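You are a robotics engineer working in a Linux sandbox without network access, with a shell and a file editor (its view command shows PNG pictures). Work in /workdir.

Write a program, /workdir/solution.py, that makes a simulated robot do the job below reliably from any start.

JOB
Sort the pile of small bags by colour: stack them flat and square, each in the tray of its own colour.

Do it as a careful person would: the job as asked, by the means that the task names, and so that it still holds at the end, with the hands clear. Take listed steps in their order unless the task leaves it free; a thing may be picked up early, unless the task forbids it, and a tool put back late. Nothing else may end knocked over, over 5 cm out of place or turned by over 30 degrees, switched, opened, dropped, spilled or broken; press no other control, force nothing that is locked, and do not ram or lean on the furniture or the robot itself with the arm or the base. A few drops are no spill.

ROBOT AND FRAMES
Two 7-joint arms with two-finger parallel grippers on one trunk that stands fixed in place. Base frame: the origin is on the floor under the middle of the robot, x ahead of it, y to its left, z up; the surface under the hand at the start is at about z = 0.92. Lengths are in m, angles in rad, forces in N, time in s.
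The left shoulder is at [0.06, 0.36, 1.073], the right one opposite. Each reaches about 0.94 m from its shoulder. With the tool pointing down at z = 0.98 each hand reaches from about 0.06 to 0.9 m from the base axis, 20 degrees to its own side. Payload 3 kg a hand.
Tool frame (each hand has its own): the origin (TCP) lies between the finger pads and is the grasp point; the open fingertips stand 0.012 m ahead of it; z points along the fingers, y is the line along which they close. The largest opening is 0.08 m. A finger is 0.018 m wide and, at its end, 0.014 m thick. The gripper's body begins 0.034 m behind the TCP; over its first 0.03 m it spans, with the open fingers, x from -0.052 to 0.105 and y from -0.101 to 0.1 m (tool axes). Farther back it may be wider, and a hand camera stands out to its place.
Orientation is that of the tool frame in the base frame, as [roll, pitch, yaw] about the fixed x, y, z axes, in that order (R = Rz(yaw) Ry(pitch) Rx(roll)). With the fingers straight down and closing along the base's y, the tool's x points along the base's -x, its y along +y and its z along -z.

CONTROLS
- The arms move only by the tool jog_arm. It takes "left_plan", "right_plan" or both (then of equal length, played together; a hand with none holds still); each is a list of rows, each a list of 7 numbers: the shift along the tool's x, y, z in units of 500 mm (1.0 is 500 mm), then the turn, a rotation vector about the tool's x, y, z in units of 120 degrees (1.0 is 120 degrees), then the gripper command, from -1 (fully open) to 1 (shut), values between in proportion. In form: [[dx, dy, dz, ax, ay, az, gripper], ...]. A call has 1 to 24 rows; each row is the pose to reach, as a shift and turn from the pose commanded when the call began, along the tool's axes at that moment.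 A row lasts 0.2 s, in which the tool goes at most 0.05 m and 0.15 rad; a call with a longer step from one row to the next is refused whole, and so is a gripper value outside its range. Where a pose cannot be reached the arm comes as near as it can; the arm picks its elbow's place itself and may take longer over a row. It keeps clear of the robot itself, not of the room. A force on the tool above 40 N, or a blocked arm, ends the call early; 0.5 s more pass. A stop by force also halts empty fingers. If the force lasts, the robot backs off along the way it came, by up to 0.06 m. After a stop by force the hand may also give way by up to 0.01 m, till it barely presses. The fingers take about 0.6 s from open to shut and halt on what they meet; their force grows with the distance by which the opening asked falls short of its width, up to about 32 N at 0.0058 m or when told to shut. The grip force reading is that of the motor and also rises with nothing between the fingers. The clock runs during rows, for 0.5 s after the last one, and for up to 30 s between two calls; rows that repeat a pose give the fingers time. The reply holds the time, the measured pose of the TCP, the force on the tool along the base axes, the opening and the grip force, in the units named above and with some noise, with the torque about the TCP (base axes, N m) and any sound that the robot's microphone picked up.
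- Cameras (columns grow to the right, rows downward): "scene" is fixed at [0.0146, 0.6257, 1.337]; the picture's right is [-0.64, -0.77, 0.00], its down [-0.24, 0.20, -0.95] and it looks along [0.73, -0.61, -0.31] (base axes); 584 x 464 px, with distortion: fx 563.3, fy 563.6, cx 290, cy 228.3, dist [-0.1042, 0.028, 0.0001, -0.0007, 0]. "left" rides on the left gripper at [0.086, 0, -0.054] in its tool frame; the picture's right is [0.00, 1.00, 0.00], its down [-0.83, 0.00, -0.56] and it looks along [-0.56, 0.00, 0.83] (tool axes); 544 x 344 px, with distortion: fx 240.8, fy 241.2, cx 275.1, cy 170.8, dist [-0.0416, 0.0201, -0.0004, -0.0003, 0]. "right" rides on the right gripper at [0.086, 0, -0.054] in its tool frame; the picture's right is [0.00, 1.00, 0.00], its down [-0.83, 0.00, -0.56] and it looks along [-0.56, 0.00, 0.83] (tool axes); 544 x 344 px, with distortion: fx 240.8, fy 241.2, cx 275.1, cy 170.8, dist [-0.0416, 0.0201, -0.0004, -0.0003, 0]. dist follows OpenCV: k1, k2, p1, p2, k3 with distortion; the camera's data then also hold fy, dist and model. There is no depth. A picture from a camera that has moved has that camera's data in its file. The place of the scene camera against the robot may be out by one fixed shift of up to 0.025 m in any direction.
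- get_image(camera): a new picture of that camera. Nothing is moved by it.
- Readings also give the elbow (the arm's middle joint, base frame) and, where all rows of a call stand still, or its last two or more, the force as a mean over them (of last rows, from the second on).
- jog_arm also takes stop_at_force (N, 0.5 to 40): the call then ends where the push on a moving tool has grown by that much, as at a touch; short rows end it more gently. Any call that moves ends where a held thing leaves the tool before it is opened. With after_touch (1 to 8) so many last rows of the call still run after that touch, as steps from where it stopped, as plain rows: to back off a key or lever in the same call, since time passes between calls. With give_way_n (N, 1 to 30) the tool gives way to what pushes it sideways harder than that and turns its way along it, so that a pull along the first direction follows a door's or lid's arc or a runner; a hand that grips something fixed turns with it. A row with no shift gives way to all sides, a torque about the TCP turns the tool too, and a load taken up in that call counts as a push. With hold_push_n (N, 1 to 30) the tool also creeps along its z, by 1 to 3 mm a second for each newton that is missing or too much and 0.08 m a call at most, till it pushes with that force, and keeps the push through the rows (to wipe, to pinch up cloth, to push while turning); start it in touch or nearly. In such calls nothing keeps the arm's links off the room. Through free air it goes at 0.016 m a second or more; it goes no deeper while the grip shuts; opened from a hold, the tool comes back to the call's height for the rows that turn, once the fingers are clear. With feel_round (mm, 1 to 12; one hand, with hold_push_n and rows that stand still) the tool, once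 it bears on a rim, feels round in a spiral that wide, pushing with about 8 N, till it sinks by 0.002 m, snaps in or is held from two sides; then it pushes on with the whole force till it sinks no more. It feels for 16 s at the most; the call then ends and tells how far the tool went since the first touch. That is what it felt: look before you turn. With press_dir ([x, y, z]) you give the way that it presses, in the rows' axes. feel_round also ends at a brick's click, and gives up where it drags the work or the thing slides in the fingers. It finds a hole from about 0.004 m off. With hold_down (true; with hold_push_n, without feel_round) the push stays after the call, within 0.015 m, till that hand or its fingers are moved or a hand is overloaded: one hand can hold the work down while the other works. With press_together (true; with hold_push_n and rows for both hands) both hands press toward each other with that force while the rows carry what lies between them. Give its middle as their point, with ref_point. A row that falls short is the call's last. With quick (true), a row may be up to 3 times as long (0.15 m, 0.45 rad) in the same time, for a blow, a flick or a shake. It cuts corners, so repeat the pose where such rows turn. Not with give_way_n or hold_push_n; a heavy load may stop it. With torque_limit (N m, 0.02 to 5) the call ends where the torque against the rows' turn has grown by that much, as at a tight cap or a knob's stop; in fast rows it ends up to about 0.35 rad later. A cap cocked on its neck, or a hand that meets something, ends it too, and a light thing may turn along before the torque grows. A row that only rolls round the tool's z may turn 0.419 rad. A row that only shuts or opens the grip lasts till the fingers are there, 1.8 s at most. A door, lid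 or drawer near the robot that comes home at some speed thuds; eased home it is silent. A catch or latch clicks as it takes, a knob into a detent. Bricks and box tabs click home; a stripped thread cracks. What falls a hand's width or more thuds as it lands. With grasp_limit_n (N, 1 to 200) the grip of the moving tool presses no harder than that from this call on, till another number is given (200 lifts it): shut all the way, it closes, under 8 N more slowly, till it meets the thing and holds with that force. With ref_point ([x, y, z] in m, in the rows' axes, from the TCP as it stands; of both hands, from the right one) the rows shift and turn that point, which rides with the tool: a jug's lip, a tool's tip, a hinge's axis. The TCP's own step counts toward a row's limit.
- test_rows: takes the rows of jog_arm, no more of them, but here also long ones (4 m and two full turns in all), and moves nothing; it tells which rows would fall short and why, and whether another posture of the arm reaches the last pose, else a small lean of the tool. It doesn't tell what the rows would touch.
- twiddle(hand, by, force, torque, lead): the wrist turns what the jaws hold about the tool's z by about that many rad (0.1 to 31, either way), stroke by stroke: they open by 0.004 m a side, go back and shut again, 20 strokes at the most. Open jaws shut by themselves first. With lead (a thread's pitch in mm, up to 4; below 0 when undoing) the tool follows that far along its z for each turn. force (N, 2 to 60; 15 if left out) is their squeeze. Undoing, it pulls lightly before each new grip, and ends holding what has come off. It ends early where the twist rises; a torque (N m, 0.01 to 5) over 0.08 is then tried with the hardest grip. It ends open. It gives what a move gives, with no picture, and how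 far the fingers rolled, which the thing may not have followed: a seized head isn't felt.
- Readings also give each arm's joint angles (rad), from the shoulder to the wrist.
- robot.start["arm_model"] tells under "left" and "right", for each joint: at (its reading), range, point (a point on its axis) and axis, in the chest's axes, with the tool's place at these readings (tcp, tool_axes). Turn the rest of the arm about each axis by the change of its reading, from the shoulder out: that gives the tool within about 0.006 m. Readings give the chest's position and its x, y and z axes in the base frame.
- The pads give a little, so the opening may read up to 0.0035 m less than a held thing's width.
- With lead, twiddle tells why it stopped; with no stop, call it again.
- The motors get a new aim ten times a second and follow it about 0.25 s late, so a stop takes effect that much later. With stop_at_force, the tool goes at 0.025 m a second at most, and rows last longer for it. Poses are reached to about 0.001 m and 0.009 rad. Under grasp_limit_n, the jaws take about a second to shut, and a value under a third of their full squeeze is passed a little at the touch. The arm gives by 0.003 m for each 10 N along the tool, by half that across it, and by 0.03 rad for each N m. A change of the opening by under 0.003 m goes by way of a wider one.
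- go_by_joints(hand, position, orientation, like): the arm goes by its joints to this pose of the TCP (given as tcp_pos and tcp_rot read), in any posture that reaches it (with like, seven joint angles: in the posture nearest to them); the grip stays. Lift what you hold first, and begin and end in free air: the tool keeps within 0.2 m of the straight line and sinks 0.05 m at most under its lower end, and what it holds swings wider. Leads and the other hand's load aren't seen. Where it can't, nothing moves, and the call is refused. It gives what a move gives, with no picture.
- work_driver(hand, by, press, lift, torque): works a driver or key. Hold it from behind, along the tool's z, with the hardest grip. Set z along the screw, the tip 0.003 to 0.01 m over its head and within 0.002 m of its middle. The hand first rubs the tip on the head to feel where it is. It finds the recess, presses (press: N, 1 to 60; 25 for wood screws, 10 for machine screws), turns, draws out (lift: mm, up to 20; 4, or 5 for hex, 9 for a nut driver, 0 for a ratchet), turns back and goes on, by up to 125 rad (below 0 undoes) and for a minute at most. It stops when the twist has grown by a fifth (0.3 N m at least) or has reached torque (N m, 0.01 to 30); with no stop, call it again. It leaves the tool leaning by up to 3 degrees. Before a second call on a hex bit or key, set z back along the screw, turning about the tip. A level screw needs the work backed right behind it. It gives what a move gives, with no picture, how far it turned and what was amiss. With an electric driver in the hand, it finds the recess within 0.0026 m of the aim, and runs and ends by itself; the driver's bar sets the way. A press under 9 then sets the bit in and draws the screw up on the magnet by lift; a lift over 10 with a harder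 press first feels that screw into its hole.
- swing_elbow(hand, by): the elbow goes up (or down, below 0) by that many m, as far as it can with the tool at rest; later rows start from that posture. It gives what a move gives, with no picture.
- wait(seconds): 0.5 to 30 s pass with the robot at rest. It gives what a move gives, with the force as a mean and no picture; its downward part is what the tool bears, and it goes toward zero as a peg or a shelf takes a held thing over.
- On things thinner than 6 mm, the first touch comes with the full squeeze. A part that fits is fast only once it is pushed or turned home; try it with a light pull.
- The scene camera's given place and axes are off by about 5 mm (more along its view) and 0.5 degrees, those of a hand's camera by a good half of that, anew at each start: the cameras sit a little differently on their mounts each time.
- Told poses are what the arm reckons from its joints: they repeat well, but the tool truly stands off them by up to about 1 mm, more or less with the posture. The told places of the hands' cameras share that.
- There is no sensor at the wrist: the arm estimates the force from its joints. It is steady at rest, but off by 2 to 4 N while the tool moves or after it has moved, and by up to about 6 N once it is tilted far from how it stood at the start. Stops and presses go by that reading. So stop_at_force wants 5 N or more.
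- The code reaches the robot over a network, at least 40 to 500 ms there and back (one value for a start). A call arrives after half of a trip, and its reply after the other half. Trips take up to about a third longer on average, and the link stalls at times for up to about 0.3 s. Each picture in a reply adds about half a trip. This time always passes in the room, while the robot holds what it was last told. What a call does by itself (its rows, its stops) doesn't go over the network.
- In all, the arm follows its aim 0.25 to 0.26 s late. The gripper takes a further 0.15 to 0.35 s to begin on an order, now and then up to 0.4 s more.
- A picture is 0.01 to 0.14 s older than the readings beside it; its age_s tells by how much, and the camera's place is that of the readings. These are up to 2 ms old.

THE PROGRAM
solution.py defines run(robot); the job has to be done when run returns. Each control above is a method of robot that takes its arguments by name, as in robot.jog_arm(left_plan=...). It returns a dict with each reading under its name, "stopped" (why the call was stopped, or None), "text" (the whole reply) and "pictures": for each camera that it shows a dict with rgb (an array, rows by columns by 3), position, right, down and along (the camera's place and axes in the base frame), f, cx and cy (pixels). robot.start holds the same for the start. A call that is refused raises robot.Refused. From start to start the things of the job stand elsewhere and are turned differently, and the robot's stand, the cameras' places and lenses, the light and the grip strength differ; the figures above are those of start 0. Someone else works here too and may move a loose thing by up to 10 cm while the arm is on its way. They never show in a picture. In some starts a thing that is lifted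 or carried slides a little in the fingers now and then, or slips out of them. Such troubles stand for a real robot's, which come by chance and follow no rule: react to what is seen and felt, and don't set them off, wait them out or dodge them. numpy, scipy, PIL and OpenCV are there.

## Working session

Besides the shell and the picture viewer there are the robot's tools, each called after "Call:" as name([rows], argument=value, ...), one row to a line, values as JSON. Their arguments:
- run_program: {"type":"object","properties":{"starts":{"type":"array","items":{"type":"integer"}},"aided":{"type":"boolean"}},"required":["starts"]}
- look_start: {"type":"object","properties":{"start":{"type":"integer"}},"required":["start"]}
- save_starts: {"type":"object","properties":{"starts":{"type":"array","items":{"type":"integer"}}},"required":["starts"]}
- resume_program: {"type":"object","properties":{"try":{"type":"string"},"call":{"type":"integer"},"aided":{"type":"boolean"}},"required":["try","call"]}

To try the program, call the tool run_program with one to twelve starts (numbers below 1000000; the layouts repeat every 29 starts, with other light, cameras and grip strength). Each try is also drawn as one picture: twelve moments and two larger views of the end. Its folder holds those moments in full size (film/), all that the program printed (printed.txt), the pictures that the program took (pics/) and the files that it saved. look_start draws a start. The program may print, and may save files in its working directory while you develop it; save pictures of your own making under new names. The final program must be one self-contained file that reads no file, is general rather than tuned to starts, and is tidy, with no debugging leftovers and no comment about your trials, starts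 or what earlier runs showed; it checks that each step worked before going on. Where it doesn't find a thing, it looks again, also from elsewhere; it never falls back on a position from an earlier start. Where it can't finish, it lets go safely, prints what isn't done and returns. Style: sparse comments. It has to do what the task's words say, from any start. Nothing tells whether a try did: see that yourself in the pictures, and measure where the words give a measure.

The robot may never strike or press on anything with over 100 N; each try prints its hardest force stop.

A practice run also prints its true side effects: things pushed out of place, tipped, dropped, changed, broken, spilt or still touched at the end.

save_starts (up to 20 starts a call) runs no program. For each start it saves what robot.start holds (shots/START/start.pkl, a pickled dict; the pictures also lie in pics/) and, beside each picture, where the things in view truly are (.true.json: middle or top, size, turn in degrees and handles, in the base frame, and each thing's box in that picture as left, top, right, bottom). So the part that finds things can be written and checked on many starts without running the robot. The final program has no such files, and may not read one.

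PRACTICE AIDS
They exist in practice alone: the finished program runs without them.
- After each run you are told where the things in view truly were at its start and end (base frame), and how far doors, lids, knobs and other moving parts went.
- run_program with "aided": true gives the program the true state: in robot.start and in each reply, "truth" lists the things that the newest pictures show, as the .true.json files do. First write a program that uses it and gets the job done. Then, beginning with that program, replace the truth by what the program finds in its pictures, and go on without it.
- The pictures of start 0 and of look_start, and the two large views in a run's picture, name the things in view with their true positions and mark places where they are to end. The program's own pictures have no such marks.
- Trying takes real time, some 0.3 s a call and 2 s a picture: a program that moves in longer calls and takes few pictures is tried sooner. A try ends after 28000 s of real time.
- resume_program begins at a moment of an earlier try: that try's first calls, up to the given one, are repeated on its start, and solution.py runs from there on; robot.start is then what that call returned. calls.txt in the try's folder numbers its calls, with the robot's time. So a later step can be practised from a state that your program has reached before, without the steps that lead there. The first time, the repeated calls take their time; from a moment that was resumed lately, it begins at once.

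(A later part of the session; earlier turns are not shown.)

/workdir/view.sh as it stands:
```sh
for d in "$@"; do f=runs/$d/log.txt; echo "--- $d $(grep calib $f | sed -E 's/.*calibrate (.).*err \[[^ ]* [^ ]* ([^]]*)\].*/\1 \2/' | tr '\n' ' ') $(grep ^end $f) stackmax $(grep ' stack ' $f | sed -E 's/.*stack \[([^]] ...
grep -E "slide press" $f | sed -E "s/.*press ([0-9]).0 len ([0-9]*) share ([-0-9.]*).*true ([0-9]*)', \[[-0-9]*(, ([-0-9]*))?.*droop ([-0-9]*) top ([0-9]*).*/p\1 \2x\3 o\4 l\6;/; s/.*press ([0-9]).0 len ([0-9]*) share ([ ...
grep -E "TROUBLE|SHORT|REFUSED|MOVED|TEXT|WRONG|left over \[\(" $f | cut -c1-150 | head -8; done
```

Call:
run_program(starts=[207,215,216,218,219,220], aided=true)

```text
start 207: the program ran to its end; ended at 459 s after 187 calls; force stops 0; side effects: none; picture: runs/026_start207/film.png
truly, at the start (base frame, m): small blue bag middle [0.549, 0.032, 0.951], its own corners [[0.43, 0.091, 0.95], [0.451, -0.057, 0.95], [0.649, -0.031, 0.95], [0.629, 0.118, 0.95]], 100% lying open; small blue bag middle [0.547, 0.041, 0.957], its own corners [[0.429, 0.103, 0.957], [0.447, -0.046, 0.956], [0.646, -0.022, 0.956], [0.628, 0.127, 0.956]], 100% lying open; small blue bag middle [0.547, 0.029, 0.959], its own corners [[0.434, 0.098, 0.959], [0.442, -0.052, 0.958], [0.642, -0.041, 0.958], [0.634, 0.108, 0.958]], 100% lying open; small blue bag middle [0.55, 0.03, 0.967], its own corners [[0.435, 0.097, 0.967], [0.446, -0.052, 0.966], [0.645, -0.038, 0.966], [0.635, 0.111, 0.966]], 100% lying open; small red bag middle [0.545, 0.044, 0.953], its own corners [[0.423, 0.097, 0.952], [0.451, -0.05, 0.952], [0.648, -0.012, 0.952], [0.619, 0.135, 0.952]], 100% lying open; small red bag middle [0.549, 0.041, 0.961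], its own corners [[0.432, 0.102, 0.961], [0.449, -0.046, 0.96], [0.648, -0.023, 0.96], [0.63, 0.126, 0.96]], 100% lying open; small red bag middle [0.548, 0.043, 0.965], its own corners [[0.431, 0.105, 0.964], [0.448, -0.044, 0.965], [0.647, -0.021, 0.964], [0.629, 0.128, 0.964]], 100% lying open; small red bag middle [0.547, 0.029, 0.971], its own corners [[0.435, 0.099, 0.971], [0.441, -0.05, 0.971], [0.641, -0.042, 0.97], [0.635, 0.108, 0.97]], 100% lying open; small green bag middle [0.546, 0.032, 0.955], its own corners [[0.424, 0.084, 0.954], [0.453, -0.063, 0.954], [0.649, -0.024, 0.954], [0.62, 0.123, 0.954]], 100% lying open; small green bag middle [0.55, 0.03, 0.963], its own corners [[0.427, 0.081, 0.963], [0.457, -0.066, 0.962], [0.653, -0.026, 0.962], [0.623, 0.121, 0.962]], 100% lying open; small green bag middle [0.551, 0.04, 0.969], its own corners [[0.438, 0.11, 0.969], [0.445, -0.04, 0.969], [0.645, -0.03, 0.968], [0.637, 0.12, 0.968]], 100% lying open; blue tray middle [0.827, -0.074, 0.928], turned -90.0 degrees; red tray middle [0.827, -0.261, 0.928], turned -90.0 degrees; green tray middle [0.827, 0.113, 0.928], turned -90.0 degrees; flask cup middle [0.7, -0.43, 1.152], turned -70.0 degrees; vacuum flask middle [0.7, -0.43, 1.046], turned -70.0 degrees
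truly, at the end (base frame, m): small blue bag middle [0.836, -0.075, 0.931], its own corners [[0.726, 0.0, 0.931], [0.727, -0.15, 0.931], [0.927, -0.15, 0.931], [0.926, 0.0, 0.931]], 100% lying open; small blue bag middle [0.838, -0.075, 0.929], its own corners [[0.728, -0.001, 0.929], [0.729, -0.151, 0.929], [0.929, -0.15, 0.929], [0.928, 0.0, 0.929]], 100% lying open; small blue bag middle [0.837, -0.075, 0.927], its own corners [[0.727, 0.0, 0.927], [0.728, -0.15, 0.927], [0.928, -0.149, 0.927], [0.927, 0.0, 0.927]], 100% lying open; small blue bag middle [0.836, -0.073, 0.925], its own corners [[0.727, 0.002, 0.925], [0.727, -0.148, 0.925], [0.927, -0.148, 0.925], [0.927, 0.002, 0.925]], 100% lying open; small red bag middle [0.835, -0.261, 0.931], its own corners [[0.726, -0.186, 0.931], [0.726, -0.335, 0.931], [0.926, -0.337, 0.931], [0.926, -0.187, 0.931]], 100% lying open; small red bag middle [0.836, -0.262, 0.929], its own corners [[0.727, -0.186, 0.929], [0.726, -0.336, 0.929], [0.926, -0.337, 0.929], [0.927, -0.187, 0.929]], 100% lying open; small red bag middle [0.838, -0.26, 0.927], its own corners [[0.728, -0.186, 0.927], [0.729, -0.336, 0.927], [0.929, -0.335, 0.927], [0.928, -0.185, 0.927]], 100% lying open; small red bag middle [0.838, -0.261, 0.925], its own corners [[0.728, -0.187, 0.925], [0.729, -0.337, 0.925], [0.929, -0.335, 0.925], [0.928, -0.185, 0.925]], 100% lying open; small green bag middle [0.838, 0.111, 0.929], its own corners [[0.729, 0.188, 0.929], [0.727, 0.038, 0.929], [0.927, 0.035, 0.929], [0.929, 0.185, 0.929]], 100% lying open; small green bag middle [0.837, 0.112, 0.927], its own corners [[0.727, 0.187, 0.927], [0.727, 0.037, 0.927], [0.927, 0.037, 0.927], [0.927, 0.187, 0.927]], 100% lying open; small green bag middle [0.837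, 0.113, 0.925], its own corners [[0.727, 0.188, 0.925], [0.727, 0.038, 0.925], [0.927, 0.039, 0.925], [0.927, 0.189, 0.925]], 100% lying open; blue tray middle [0.827, -0.074, 0.928], turned -90.0 degrees; red tray middle [0.827, -0.261, 0.928], turned -90.0 degrees; green tray middle [0.827, 0.113, 0.928], turned -90.0 degrees; flask cup middle [0.7, -0.43, 1.152], turned -70.0 degrees; grey lid middle [0.56, 0.395, 0.931], turned -90.0 degrees
truly, parts that move: stationery drawer slides from 0 (shut) to 250 (open) mm: 0 at the start, 0 to 0 on the way, 0 at the end

start 215: the program ran to its end; ended at 478 s after 183 calls; force stops 0; side effects: none; picture: runs/026_start215/film.png
truly, at the start (base frame, m): small blue bag middle [0.508, 0.099, 0.951], its own corners [[0.383, 0.145, 0.95], [0.42, 0.0, 0.95], [0.614, 0.049, 0.95], [0.577, 0.194, 0.95]], 100% lying open; small blue bag middle [0.505, 0.109, 0.957], its own corners [[0.381, 0.156, 0.957], [0.415, 0.01, 0.956], [0.61, 0.057, 0.956], [0.575, 0.203, 0.956]], 100% lying open; small blue bag middle [0.507, 0.096, 0.959], its own corners [[0.386, 0.152, 0.959], [0.411, 0.004, 0.958], [0.609, 0.037, 0.958], [0.583, 0.185, 0.958]], 100% lying open; small blue bag middle [0.509, 0.098, 0.967], its own corners [[0.388, 0.152, 0.967], [0.415, 0.004, 0.966], [0.612, 0.041, 0.966], [0.584, 0.189, 0.966]], 100% lying open; small red bag middle [0.502, 0.111, 0.953], its own corners [[0.375, 0.15, 0.952], [0.42, 0.007, 0.952], [0.611, 0.067, 0.952], [0.566, 0.21, 0.952]], 100% lying open; small red bag middle [0.506, 0.111, 0.965], its own corners [[0.382, 0.159, 0.964], [0.416, 0.013, 0.965], [0.611, 0.058, 0.964], [0.577, 0.204, 0.964]], 100% lying open; small red bag middle [0.507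, 0.097, 0.971], its own corners [[0.387, 0.153, 0.971], [0.41, 0.005, 0.971], [0.608, 0.037, 0.97], [0.584, 0.185, 0.97]], 100% lying open; small green bag middle [0.505, 0.099, 0.955], its own corners [[0.378, 0.137, 0.954], [0.423, -0.005, 0.954], [0.614, 0.056, 0.954], [0.568, 0.199, 0.954]], 100% lying open; small green bag middle [0.509, 0.097, 0.963], its own corners [[0.381, 0.135, 0.963], [0.428, -0.008, 0.962], [0.618, 0.054, 0.962], [0.571, 0.197, 0.962]], 100% lying open; small green bag middle [0.509, 0.108, 0.969], its own corners [[0.388, 0.164, 0.969], [0.413, 0.016, 0.969], [0.611, 0.049, 0.968], [0.586, 0.197, 0.968]], 100% lying open; blue tray middle [0.777, 0.026, 0.928], turned -90.0 degrees; red tray middle [0.777, -0.161, 0.928], turned -90.0 degrees; green tray middle [0.777, 0.213, 0.928], turned -90.0 degrees; flask cup middle [0.65, -0.33, 1.152], turned -70.0 degrees; vacuum flask middle [0.65, -0.33, 1.046], turned -70.0 degrees; drink carton middle [0.78, -0.31, 0.972], turned -87.0 degrees
truly, at the end (base frame, m): small blue bag middle [0.787, 0.025, 0.931], its own corners [[0.678, 0.1, 0.931], [0.678, -0.05, 0.931], [0.878, -0.049, 0.931], [0.878, 0.101, 0.931]], 100% lying open; small blue bag middle [0.787, 0.025, 0.929], its own corners [[0.678, 0.1, 0.929], [0.678, -0.05, 0.929], [0.878, -0.05, 0.929], [0.878, 0.1, 0.929]], 100% lying open; small blue bag middle [0.786, 0.027, 0.927], its own corners [[0.677, 0.101, 0.927], [0.677, -0.048, 0.927], [0.877, -0.048, 0.927], [0.877, 0.102, 0.927]], 100% lying open; small blue bag middle [0.786, 0.026, 0.925], its own corners [[0.678, 0.102, 0.925], [0.676, -0.048, 0.925], [0.876, -0.05, 0.925], [0.878, 0.1, 0.925]], 100% lying open; small red bag middle [0.788, -0.161, 0.931],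 its own corners [[0.677, -0.087, 0.931], [0.679, -0.237, 0.931], [0.879, -0.234, 0.931], [0.877, -0.084, 0.931]], 100% lying open; small red bag middle [0.786, -0.161, 0.929], its own corners [[0.676, -0.087, 0.929], [0.677, -0.237, 0.929], [0.877, -0.236, 0.929], [0.876, -0.086, 0.929]], 100% lying open; small red bag middle [0.788, -0.161, 0.927], its own corners [[0.678, -0.086, 0.927], [0.678, -0.236, 0.927], [0.878, -0.236, 0.927], [0.878, -0.086, 0.927]], 100% lying open; small red bag middle [0.789, -0.162, 0.925], its own corners [[0.679, -0.087, 0.925], [0.68, -0.237, 0.925], [0.88, -0.237, 0.925], [0.879, -0.087, 0.925]], 100% lying open; small green bag middle [0.786, 0.211, 0.929], its own corners [[0.677, 0.287, 0.929], [0.676, 0.137, 0.929], [0.876, 0.136, 0.929], [0.877, 0.286, 0.929]], 100% lying open; small green bag middle [0.786, 0.212, 0.927], its own corners [[0.676, 0.287, 0.927], [0.677, 0.137, 0.927], [0.877, 0.138, 0.927], [0.876, 0.287, 0.927]], 100% lying open; small green bag middle [0.786, 0.211, 0.925], its own corners [[0.677, 0.287, 0.925], [0.676, 0.137, 0.925], [0.876, 0.136, 0.925], [0.877, 0.286, 0.925]], 100% lying open; blue tray middle [0.777, 0.026, 0.928], turned -90.0 degrees; red tray middle [0.777, -0.161, 0.928], turned -90.0 degrees; green tray middle [0.777, 0.213, 0.928], turned -90.0 degrees; flask cup middle [0.65, -0.33, 1.152], turned -70.0 degrees; red memory card middle [0.514, 0.405, 0.944], turned -90.0 degrees

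start 216: the program ran to its end; ended at 432 s after 184 calls; force stops 0; side effects: none; picture: runs/026_start216/film.png
truly, at the start (base frame, m): small blue bag middle [0.553, 0.15, 0.951], its own corners [[0.461, 0.245, 0.95], [0.431, 0.098, 0.95], [0.626, 0.058, 0.95], [0.657, 0.205, 0.95]], 100% lying open; small blue bag middle [0.554, 0.16, 0.957], its own corners [[0.464, 0.257, 0.957], [0.431, 0.11, 0.956], [0.626, 0.067, 0.956], [0.659, 0.213, 0.956]], 100% lying open; small blue bag middle [0.551, 0.147, 0.959], its own corners [[0.466, 0.25, 0.959], [0.424, 0.106, 0.958], [0.616, 0.05, 0.958], [0.658, 0.194, 0.958]], 100% lying open; small blue bag middle [0.553, 0.148, 0.967], its own corners [[0.468, 0.249, 0.967], [0.428, 0.105, 0.966], [0.621, 0.052, 0.966], [0.66, 0.197, 0.966]], 100% lying open; small red bag middle [0.553, 0.163, 0.953], its own corners [[0.456, 0.253, 0.952], [0.434, 0.105, 0.952], [0.632, 0.076, 0.952], [0.653, 0.224, 0.952]], 100% lying open; small red bag middle [0.556, 0.158, 0.961], its own corners [[0.466, 0.255, 0.961], [0.433, 0.109, 0.96], [0.628, 0.066, 0.96], [0.661, 0.212, 0.96]], 100% lying open; small red bag middle [0.556, 0.161, 0.965], its own corners [[0.466, 0.258, 0.964], [0.433, 0.112, 0.965], [0.628, 0.068, 0.964], [0.661, 0.214, 0.964]], 100% lying open; small red bag middle [0.551, 0.148, 0.971], its own corners [[0.468, 0.251, 0.971], [0.424, 0.108, 0.971], [0.616, 0.05, 0.97], [0.659, 0.194, 0.97]], 100% lying open; small green bag middle [0.55, 0.151, 0.955], its own corners [[0.453, 0.241, 0.954], [0.431, 0.092, 0.954], [0.629, 0.064, 0.954], [0.65, 0.213, 0.954]], 100% lying open; small green bag middle [0.553, 0.148, 0.963], its own corners [[0.455, 0.237, 0.963], [0.434, 0.088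, 0.962], [0.632, 0.061, 0.962], [0.653, 0.21, 0.962]], 100% lying open; small green bag middle [0.558, 0.157, 0.969], its own corners [[0.474, 0.26, 0.969], [0.432, 0.116, 0.969], [0.623, 0.06, 0.968], [0.666, 0.204, 0.968]], 100% lying open; blue tray middle [0.827, 0.076, 0.928], turned -90.0 degrees; red tray middle [0.827, -0.111, 0.928], turned -90.0 degrees; green tray middle [0.827, 0.263, 0.928], turned -90.0 degrees; flask cup middle [0.7, -0.28, 1.152], turned -70.0 degrees; vacuum flask middle [0.7, -0.28, 1.046], turned -70.0 degrees
truly, at the end (base frame, m): small blue bag middle [0.837, 0.076, 0.931], its own corners [[0.727, 0.15, 0.931], [0.728, 0.0, 0.931], [0.928, 0.001, 0.931], [0.927, 0.151, 0.931]], 100% lying open; small blue bag middle [0.836, 0.076, 0.929], its own corners [[0.727, 0.151, 0.929], [0.727, 0.001, 0.929], [0.927, 0.0, 0.929], [0.927, 0.15, 0.929]], 100% lying open; small blue bag middle [0.837, 0.076, 0.927], its own corners [[0.728, 0.151, 0.927], [0.727, 0.001, 0.927], [0.927, 0.001, 0.927], [0.928, 0.151, 0.927]], 100% lying open; small blue bag middle [0.834, 0.075, 0.925], its own corners [[0.725, 0.15, 0.925], [0.725, 0.0, 0.925], [0.925, 0.0, 0.925], [0.925, 0.15, 0.925]], 100% lying open; small red bag middle [0.837, -0.112, 0.931], its own corners [[0.728, -0.038, 0.931], [0.728, -0.187, 0.931], [0.928, -0.187, 0.931], [0.928, -0.037, 0.931]], 100% lying open; small red bag middle [0.839, -0.112, 0.929], its own corners [[0.73, -0.037, 0.929], [0.729, -0.187, 0.929], [0.929, -0.188, 0.929], [0.93, -0.038, 0.929]], 100% lying open; small red bag middle [0.838, -0.111, 0.927], its own corners [[0.729, -0.036, 0.927], [0.729, -0.186, 0.927], [0.929, -0.186, 0.927], [0.929, -0.036, 0.927]], 100% lying open; small red bag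 middle [0.836, -0.112, 0.925], its own corners [[0.728, -0.035, 0.925], [0.726, -0.185, 0.925], [0.926, -0.188, 0.925], [0.928, -0.038, 0.925]], 100% lying open; small green bag middle [0.834, 0.263, 0.929], its own corners [[0.725, 0.338, 0.929], [0.724, 0.188, 0.929], [0.924, 0.187, 0.929], [0.925, 0.337, 0.929]], 100% lying open; small green bag middle [0.836, 0.262, 0.927], its own corners [[0.726, 0.336, 0.927], [0.727, 0.186, 0.927], [0.927, 0.188, 0.927], [0.926, 0.338, 0.927]], 100% lying open; small green bag middle [0.836, 0.262, 0.925], its own corners [[0.726, 0.338, 0.925], [0.726, 0.188, 0.925], [0.926, 0.187, 0.925], [0.926, 0.337, 0.925]], 100% lying open; blue tray middle [0.827, 0.076, 0.928], turned -90.0 degrees; red tray middle [0.827, -0.111, 0.928], turned -90.0 degrees; green tray middle [0.827, 0.263, 0.928], turned -90.0 degrees; red memory card middle [0.564, 0.455, 0.944], turned -90.0 degrees; flask cup middle [0.7, -0.28, 1.152], turned -70.0 degrees
truly, parts that move: stationery drawer slides from 0 (shut) to 250 (open) mm: 0 at the start, 0 to 0 on the way, 0 at the end

start 218: the program ran to its end; ended at 510 s after 194 calls; force stops 0; side effects: none; picture: runs/026_start218/film.png
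truly, at the start (base frame, m): small blue bag middle [0.507, 0.072, 0.951], its own corners [[0.385, 0.124, 0.95], [0.415, -0.023, 0.95], [0.611, 0.017, 0.95], [0.58, 0.164, 0.95]], 100% lying open; small blue bag middle [0.504, 0.082, 0.957], its own corners [[0.383, 0.135, 0.957], [0.41, -0.012, 0.956], [0.607, 0.025, 0.956], [0.579, 0.172, 0.956]], 100% lying open; small blue bag middle [0.506, 0.069, 0.959], its own corners [[0.388, 0.13, 0.959], [0.406, -0.019, 0.958], [0.605, 0.006, 0.958], [0.586, 0.154, 0.958]], 100% lying open; small blue bag middle [0.508, 0.071, 0.967], its own corners [[0.389, 0.13, 0.967], [0.41, -0.019, 0.966], [0.608, 0.009, 0.966], [0.587, 0.158, 0.966]], 100% lying open; small red bag middle [0.502, 0.084, 0.953], its own corners [[0.377, 0.129, 0.952], [0.415, -0.016, 0.952], [0.608, 0.035, 0.952], [0.57, 0.18, 0.952]], 100% lying open; small red bag middle [0.507, 0.081, 0.961], its own corners [[0.385, 0.135, 0.961], [0.413, -0.013, 0.96], [0.609, 0.025, 0.96], [0.582, 0.172, 0.96]], 100% lying open; small red bag middle [0.505, 0.084, 0.965], its own corners [[0.384, 0.138, 0.964], [0.411, -0.01, 0.965], [0.608, 0.026, 0.964], [0.581, 0.174, 0.964]], 100% lying open; small red bag middle [0.506, 0.07, 0.971], its own corners [[0.388, 0.132, 0.971], [0.405, -0.017, 0.971], [0.604, 0.005, 0.97], [0.587, 0.154, 0.97]], 100% lying open; small green bag middle [0.504, 0.072, 0.955], its own corners [[0.379, 0.116, 0.954], [0.418, -0.028, 0.954], [0.611, 0.024, 0.954], [0.572, 0.168, 0.954]], 100% lying open; small green bag middle [0.508, 0.07, 0.963], its own corners [[0.382, 0.113, 0.963], [0.422, -0.031, 0.962], [0.615, 0.022, 0.962], [0.575, 0.167, 0.962]], 100% lying open; small green bag middle [0.508, 0.081, 0.969], its own corners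 [[0.391, 0.142, 0.969], [0.409, -0.006, 0.969], [0.607, 0.018, 0.968], [0.589, 0.166, 0.968]], 100% lying open; blue tray middle [0.777, 0.026, 0.928], turned -90.0 degrees; red tray middle [0.77, -0.169, 0.928], turned -90.0 degrees; green tray middle [0.777, 0.213, 0.928], turned -90.0 degrees; flask cup middle [0.65, -0.33, 1.152], turned -70.0 degrees; orange battery middle [0.564, 0.405, 0.952], turned -90.0 degrees
truly, at the end (base frame, m): small blue bag middle [0.788, 0.027, 0.931], its own corners [[0.678, 0.103, 0.931], [0.678, -0.047, 0.931], [0.878, -0.048, 0.931], [0.878, 0.102, 0.931]], 100% lying open; small blue bag middle [0.788, 0.027, 0.929], its own corners [[0.679, 0.102, 0.929], [0.679, -0.048, 0.929], [0.879, -0.048, 0.929], [0.879, 0.102, 0.929]], 100% lying open; small blue bag middle [0.787, 0.026, 0.927], its own corners [[0.678, 0.102, 0.927], [0.676, -0.047, 0.927], [0.876, -0.049, 0.927], [0.878, 0.101, 0.927]], 100% lying open; small blue bag middle [0.787, 0.027, 0.925], its own corners [[0.678, 0.103, 0.925], [0.676, -0.047, 0.925], [0.876, -0.049, 0.925], [0.878, 0.1, 0.925]], 100% lying open; small red bag middle [0.778, -0.169, 0.931], its own corners [[0.668, -0.095, 0.931], [0.669, -0.245, 0.931], [0.869, -0.244, 0.931], [0.868, -0.094, 0.931]], 100% lying open; small red bag middle [0.779, -0.169, 0.929], its own corners [[0.669, -0.095, 0.929], [0.671, -0.245, 0.929], [0.87, -0.243, 0.929], [0.869, -0.093, 0.929]], 100% lying open; small red bag middle [0.779, -0.168, 0.927], its own corners [[0.669, -0.094, 0.927], [0.669, -0.243, 0.927], [0.869, -0.243, 0.927], [0.869, -0.094, 0.927]], 100% lying open; small red bag middle [0.779, -0.17, 0.925], its own corners [[0.669, -0.095, 0.925], [0.67, -0.245, 0.925], [0.87, -0.244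, 0.925], [0.869, -0.094, 0.925]], 100% lying open; small green bag middle [0.788, 0.213, 0.929], its own corners [[0.679, 0.288, 0.929], [0.678, 0.138, 0.929], [0.878, 0.138, 0.929], [0.879, 0.288, 0.929]], 100% lying open; small green bag middle [0.788, 0.213, 0.927], its own corners [[0.678, 0.287, 0.927], [0.679, 0.137, 0.927], [0.879, 0.138, 0.927], [0.878, 0.288, 0.927]], 100% lying open; small green bag middle [0.788, 0.213, 0.925], its own corners [[0.679, 0.288, 0.925], [0.678, 0.139, 0.925], [0.878, 0.137, 0.925], [0.879, 0.287, 0.925]], 100% lying open; blue tray middle [0.777, 0.026, 0.928], turned -90.0 degrees; red tray middle [0.77, -0.169, 0.928], turned -90.0 degrees; green tray middle [0.777, 0.213, 0.928], turned -90.0 degrees; flask cup middle [0.65, -0.33, 1.152], turned -70.0 degrees; red memory card middle [0.514, 0.405, 0.944], turned -90.0 degrees
truly, parts that move: stationery drawer slides from 0 (shut) to 250 (open) mm: 0 at the start, 0 to 0 on the way, 0 at the end

start 219: the program ran to its end; ended at 588 s after 196 calls; force stops 0; side effects: none; picture: runs/026_start219/film.png
truly, at the start (base frame, m): small blue bag middle [0.527, 0.132, 0.951], its own corners [[0.452, 0.241, 0.95], [0.398, 0.101, 0.95], [0.585, 0.029, 0.95], [0.639, 0.169, 0.95]], 100% lying open; small blue bag middle [0.53, 0.141, 0.957], its own corners [[0.457, 0.252, 0.957], [0.4, 0.113, 0.956], [0.586, 0.038, 0.956], [0.642, 0.177, 0.956]], 100% lying open; small blue bag middle [0.524, 0.13, 0.959], its own corners [[0.458, 0.245, 0.959], [0.393, 0.11, 0.958], [0.573, 0.023, 0.958], [0.639, 0.158, 0.958]], 100% lying open; small blue bag middle [0.527, 0.13, 0.967], its own corners [[0.459, 0.244, 0.967], [0.396, 0.108, 0.966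], [0.578, 0.024, 0.966], [0.641, 0.16, 0.966]], 100% lying open; small red bag middle [0.529, 0.145, 0.953], its own corners [[0.448, 0.25, 0.952], [0.402, 0.107, 0.952], [0.593, 0.046, 0.952], [0.639, 0.188, 0.952]], 100% lying open; small red bag middle [0.532, 0.14, 0.961], its own corners [[0.459, 0.25, 0.961], [0.402, 0.111, 0.96], [0.588, 0.036, 0.96], [0.644, 0.175, 0.96]], 100% lying open; small red bag middle [0.532, 0.142, 0.965], its own corners [[0.459, 0.253, 0.964], [0.402, 0.114, 0.965], [0.587, 0.038, 0.964], [0.644, 0.177, 0.964]], 100% lying open; small red bag middle [0.525, 0.13, 0.971], its own corners [[0.46, 0.246, 0.971], [0.393, 0.112, 0.971], [0.573, 0.023, 0.97], [0.639, 0.157, 0.97]], 100% lying open; small green bag middle [0.525, 0.134, 0.955], its own corners [[0.443, 0.238, 0.954], [0.398, 0.095, 0.954], [0.588, 0.035, 0.954], [0.634, 0.178, 0.954]], 100% lying open; small green bag middle [0.527, 0.13, 0.963], its own corners [[0.445, 0.234, 0.963], [0.4, 0.091, 0.962], [0.591, 0.031, 0.962], [0.635, 0.174, 0.962]], 100% lying open; small green bag middle [0.533, 0.138, 0.969], its own corners [[0.467, 0.254, 0.969], [0.402, 0.119, 0.969], [0.582, 0.032, 0.968], [0.647, 0.166, 0.968]], 100% lying open; blue tray middle [0.827, 0.126, 0.928], turned -90.0 degrees; red tray middle [0.827, -0.061, 0.928], turned -90.0 degrees; green tray middle [0.827, 0.313, 0.928], turned -90.0 degrees; flask cup middle [0.7, -0.23, 1.152], turned -70.0 degrees; vacuum flask middle [0.7, -0.23, 1.046], turned -70.0 degrees
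truly, at the end (base frame, m): small blue bag middle [0.84, 0.126, 0.931], its own corners [[0.729, 0.199, 0.931], [0.732, 0.049, 0.931], [0.932, 0.052, 0.931], [0.929, 0.202, 0.931]], 100% lying open; small blue bag middle [0.838, 0.127, 0.929], its own corners [[0.728, 0.201, 0.929], [0.729, 0.051, 0.929], [0.929, 0.052, 0.929], [0.928, 0.202, 0.929]], 100% lying open; small blue bag middle [0.837, 0.127, 0.927], its own corners [[0.726, 0.201, 0.927], [0.728, 0.051, 0.927], [0.928, 0.053, 0.927], [0.926, 0.203, 0.927]], 100% lying open; small red bag middle [0.838, -0.063, 0.931], its own corners [[0.731, 0.014, 0.931], [0.727, -0.135, 0.931], [0.927, -0.14, 0.931], [0.93, 0.01, 0.931]], 100% lying open; small red bag middle [0.838, -0.06, 0.929], its own corners [[0.729, 0.015, 0.929], [0.729, -0.135, 0.929], [0.929, -0.135, 0.929], [0.929, 0.015, 0.929]], 100% lying open; small red bag middle [0.838, -0.062, 0.927], its own corners [[0.73, 0.015, 0.927], [0.727, -0.134, 0.927], [0.927, -0.139, 0.927], [0.93, 0.011, 0.927]], 100% lying open; small red bag middle [0.84, -0.061, 0.925], its own corners [[0.731, 0.015, 0.925], [0.731, -0.135, 0.925], [0.931, -0.136, 0.925], [0.931, 0.014, 0.925]], 100% lying open; small green bag middle [0.836, 0.311, 0.929], its own corners [[0.728, 0.387, 0.929], [0.726, 0.238, 0.929], [0.926, 0.234, 0.929], [0.928, 0.384, 0.929]], 100% lying open; small green bag middle [0.838, 0.311, 0.927], its own corners [[0.729, 0.387, 0.927], [0.728, 0.237, 0.927], [0.928, 0.235, 0.927], [0.929, 0.385, 0.927]], 100% lying open; small green bag middle [0.839, 0.313, 0.925], its own corners [[0.73, 0.388, 0.925], [0.73, 0.238, 0.925], [0.93, 0.239, 0.925], [0.93, 0.388, 0.925]], 100% lying open; blue tray middle [0.827, 0.126, 0.928], turned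 -90.0 degrees; red tray middle [0.827, -0.061, 0.928], turned -90.0 degrees; green tray middle [0.827, 0.313, 0.928], turned -90.0 degrees; red memory card middle [0.564, 0.505, 0.944], turned -90.0 degrees; orange battery middle [0.614, 0.505, 0.952], turned -90.0 degrees; blue parts block middle [0.59, 0.505, 0.93], turned -90.0 degrees
truly, parts that move: cleaning drawer slides from 0 (shut) to 250 (open) mm: 0 at the start, 0 to 0 on the way, 0 at the end

start 220: the program ran to its end; ended at 430 s after 175 calls; force stops 0; side effects: none; picture: runs/026_start220/film.png
truly, at the start (base frame, m): small blue bag middle [0.564, 0.023, 0.951], its own corners [[0.465, 0.112, 0.95], [0.446, -0.037, 0.95], [0.644, -0.063, 0.95], [0.664, 0.086, 0.95]], 100% lying open; small blue bag middle [0.565, 0.033, 0.957], its own corners [[0.467, 0.123, 0.957], [0.446, -0.025, 0.956], [0.644, -0.054, 0.956], [0.665, 0.095, 0.956]], 100% lying open; small blue bag middle [0.562, 0.021, 0.959], its own corners [[0.471, 0.117, 0.959], [0.439, -0.03, 0.958], [0.635, -0.071, 0.958], [0.666, 0.075, 0.958]], 100% lying open; small blue bag middle [0.565, 0.022, 0.967], its own corners [[0.472, 0.116, 0.967], [0.443, -0.031, 0.966], [0.639, -0.069, 0.966], [0.668, 0.078, 0.966]], 100% lying open; small red bag middle [0.563, 0.037, 0.953], its own corners [[0.46, 0.119, 0.952], [0.449, -0.03, 0.952], [0.648, -0.045, 0.952], [0.659, 0.105, 0.952]], 100% lying open; small red bag middle [0.567, 0.032, 0.961], its own corners [[0.47, 0.122, 0.961], [0.448, -0.026, 0.96], [0.646, -0.055, 0.96], [0.667, 0.094, 0.96]], 100% lying open; small red bag middle [0.566, 0.035, 0.965], its own corners [[0.469, 0.125, 0.964], [0.447, -0.023, 0.965], [0.645, -0.053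, 0.964], [0.667, 0.095, 0.964]], 100% lying open; small red bag middle [0.562, 0.022, 0.971], its own corners [[0.472, 0.119, 0.971], [0.439, -0.028, 0.971], [0.634, -0.071, 0.97], [0.667, 0.075, 0.97]], 100% lying open; small green bag middle [0.562, 0.025, 0.955], its own corners [[0.457, 0.107, 0.954], [0.447, -0.043, 0.954], [0.647, -0.056, 0.954], [0.657, 0.093, 0.954]], 100% lying open; small green bag middle [0.564, 0.021, 0.963], its own corners [[0.46, 0.103, 0.963], [0.45, -0.047, 0.962], [0.65, -0.059, 0.962], [0.659, 0.09, 0.962]], 100% lying open; small green bag middle [0.569, 0.031, 0.969], its own corners [[0.477, 0.128, 0.969], [0.446, -0.019, 0.969], [0.641, -0.061, 0.968], [0.673, 0.086, 0.968]], 100% lying open; blue tray middle [0.827, -0.024, 0.928], turned -90.0 degrees; red tray middle [0.841, -0.219, 0.928], turned -89.0 degrees; green tray middle [0.827, 0.163, 0.928], turned -90.0 degrees; flask cup middle [0.7, -0.38, 1.152], turned -70.0 degrees; vacuum flask middle [0.7, -0.38, 1.046], turned -70.0 degrees
truly, at the end (base frame, m): small blue bag middle [0.836, -0.025, 0.931], its own corners [[0.726, 0.049, 0.931], [0.727, -0.101, 0.931], [0.927, -0.1, 0.931], [0.926, 0.05, 0.931]], 100% lying open; small blue bag middle [0.834, -0.024, 0.929], its own corners [[0.724, 0.05, 0.929], [0.725, -0.1, 0.929], [0.925, -0.098, 0.929], [0.924, 0.052, 0.929]], 100% lying open; small blue bag middle [0.835, -0.024, 0.927], its own corners [[0.726, 0.051, 0.927], [0.726, -0.099, 0.927], [0.926, -0.098, 0.927], [0.926, 0.052, 0.927]], 100% lying open; small blue bag middle [0.834, -0.024, 0.925], its own corners [[0.725, 0.051, 0.925], [0.725, -0.099, 0.925], [0.925, -0.099, 0.925], [0.925, 0.051, 0.925]], 100% lying open; small red bag middle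 [0.849, -0.22, 0.931], its own corners [[0.739, -0.146, 0.931], [0.741, -0.296, 0.931], [0.941, -0.294, 0.931], [0.939, -0.144, 0.931]], 100% lying open; small red bag middle [0.849, -0.218, 0.929], its own corners [[0.738, -0.145, 0.929], [0.741, -0.295, 0.929], [0.941, -0.292, 0.929], [0.938, -0.142, 0.929]], 100% lying open; small red bag middle [0.85, -0.219, 0.927], its own corners [[0.739, -0.146, 0.927], [0.742, -0.296, 0.927], [0.942, -0.292, 0.927], [0.939, -0.142, 0.927]], 100% lying open; small red bag middle [0.851, -0.219, 0.925], its own corners [[0.739, -0.148, 0.925], [0.744, -0.298, 0.925], [0.943, -0.292, 0.925], [0.939, -0.142, 0.925]], 100% lying open; small green bag middle [0.836, 0.165, 0.929], its own corners [[0.726, 0.239, 0.929], [0.728, 0.089, 0.929], [0.928, 0.091, 0.929], [0.926, 0.241, 0.929]], 100% lying open; small green bag middle [0.837, 0.161, 0.927], its own corners [[0.729, 0.238, 0.927], [0.726, 0.088, 0.927], [0.926, 0.084, 0.927], [0.929, 0.234, 0.927]], 100% lying open; small green bag middle [0.838, 0.164, 0.925], its own corners [[0.728, 0.239, 0.925], [0.728, 0.089, 0.925], [0.928, 0.089, 0.925], [0.928, 0.239, 0.925]], 100% lying open; blue tray middle [0.827, -0.024, 0.928], turned -90.0 degrees; red tray middle [0.841, -0.219, 0.928], turned -89.0 degrees; green tray middle [0.827, 0.163, 0.928], turned -90.0 degrees; flask cup middle [0.7, -0.38, 1.152], turned -70.0 degrees; grey lid middle [0.56, 0.445, 0.931], turned -90.0 degrees
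```

```bash
cd /workdir && bash view.sh $(ls runs | grep ^026)
```

```text
--- 026_start207 l -1.7 r -1.1  end 458.7 stackmax -3 2  n 11
p2 27x0.94 o25 l0; p2 30x0.33 o6 l2; p3 20x1.02 o27 l2; p2 30x0.77 o19 l0; p2 7x1.01 o27 l0; p2 30x0.78 o23 l1; p2 7x0.81 o28 l1; p2 30x0.84 o24 l2; p2 7x1.20 o33 l1; p2 30x0.75 o23 l3; p2 7x1.00 o30 l3; p2 29x1.04 o32 l1; p2 29x1.03 o32 l3; p2 26x1.09 o31 l1; p2 27x1.02 o33 l3; p2 26x1.13 o1000 l; 
--- 026_start215 l -0.9 r -2.8  end 477.4 stackmax -3 2  n 11
p2 26x1.06 o28 l0; p2 30x0.77 o20 l2; p2 9x1.10 o29 l2; p2 27x0.85 o20 l1; p2 29x1.01 o27 l0; p2 30x0.95 o28 l2; p2 29x1.01 o26 l0; p2 29x0.87 o28 l5; p2 30x0.90 o31 l6; p2 26x1.12 o31 l0; p2 27x1.09 o32 l1; p2 27x0.99 o1000 l; 
--- 026_start216 l -2.3 r -2.3  end 432.2 stackmax -5 3  n 11
p2 27x1.12 o29 l-2; p2 29x1.07 o29 l0; p2 26x0.89 o19 l0; p2 29x0.67 o18 l2; p2 10x1.01 o27 l3; p2 30x1.05 o29 l0; p2 30x0.62 o16 l2; p2 12x1.05 o31 l3; p2 29x1.00 o31 l2; p2 29x1.06 o32 l3; p2 26x1.16 o31 l-1; p2 27x1.10 o33 l0; p2 27x1.10 o1000 l; 
--- 026_start218 l -1.8 r -1.9  end 509.6 stackmax -2 3  n 11
p2 27x0.21 o5 l0; p3 21x0.87 o24 l1; p2 30x0.80 o19 l1; p2 8x1.18 o29 l1; p2 27x0.98 o23 l0; p2 30x0.47 o11 l1; p3 16x1.08 o29 l0; p2 30x0.91 o27 l3; p2 30x0.32 o6 l1; p3 21x1.02 o30 l2; p2 29x0.98 o31 l3; p2 29x1.02 o34 l5; p2 26x1.11 o31 l0; p2 27x0.77 o30 l7; p2 6x0.76 o37 l9; p2 26x1.11 o1000 l; 
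--- 026_start219 l -0.5 r -1.0  end 587.3 stackmax -3 3  n 11
p2 27x0.19 o5 l0; p3 22x0.63 o19 l0; p2 8x0.99 o27 l0; p2 30x0.11; p3 28x0.95 o26 l1; p2 27x0.10; p3 24x0.33 o8 l1; p3 16x0.94 o24 l2; p2 29x0.88 o23 l0; p2 30x0.95 o27 l1; p2 30x0.66 o18 l2; p2 11x1.04 o30 l2; p2 29x0.70 o21 l1; p2 9x0.93 o30 l2; p2 29x0.83 o22 l0; p2 26x1.00 o29 l1; p2 27x1.03 o33 l1; p2 26x1.05 o1000 l; 
--- 026_start220 l -3.6 r -1.5  end 430.0 stackmax -5 3  n 11
p2 28x0.97 o26 l0; p2 30x0.92 o23 l0; p2 30x0.92 o26 l2; p2 30x0.96 o26 l2; p2 30x0.92 o26 l0; p2 30x0.91 o26 l2; p2 30x1.05 o34 l3; p2 30x0.90 o31 l5; p2 26x1.13 o36 l5; p2 27x1.03 o36 l5; p2 26x1.13 o1000 l; 
```

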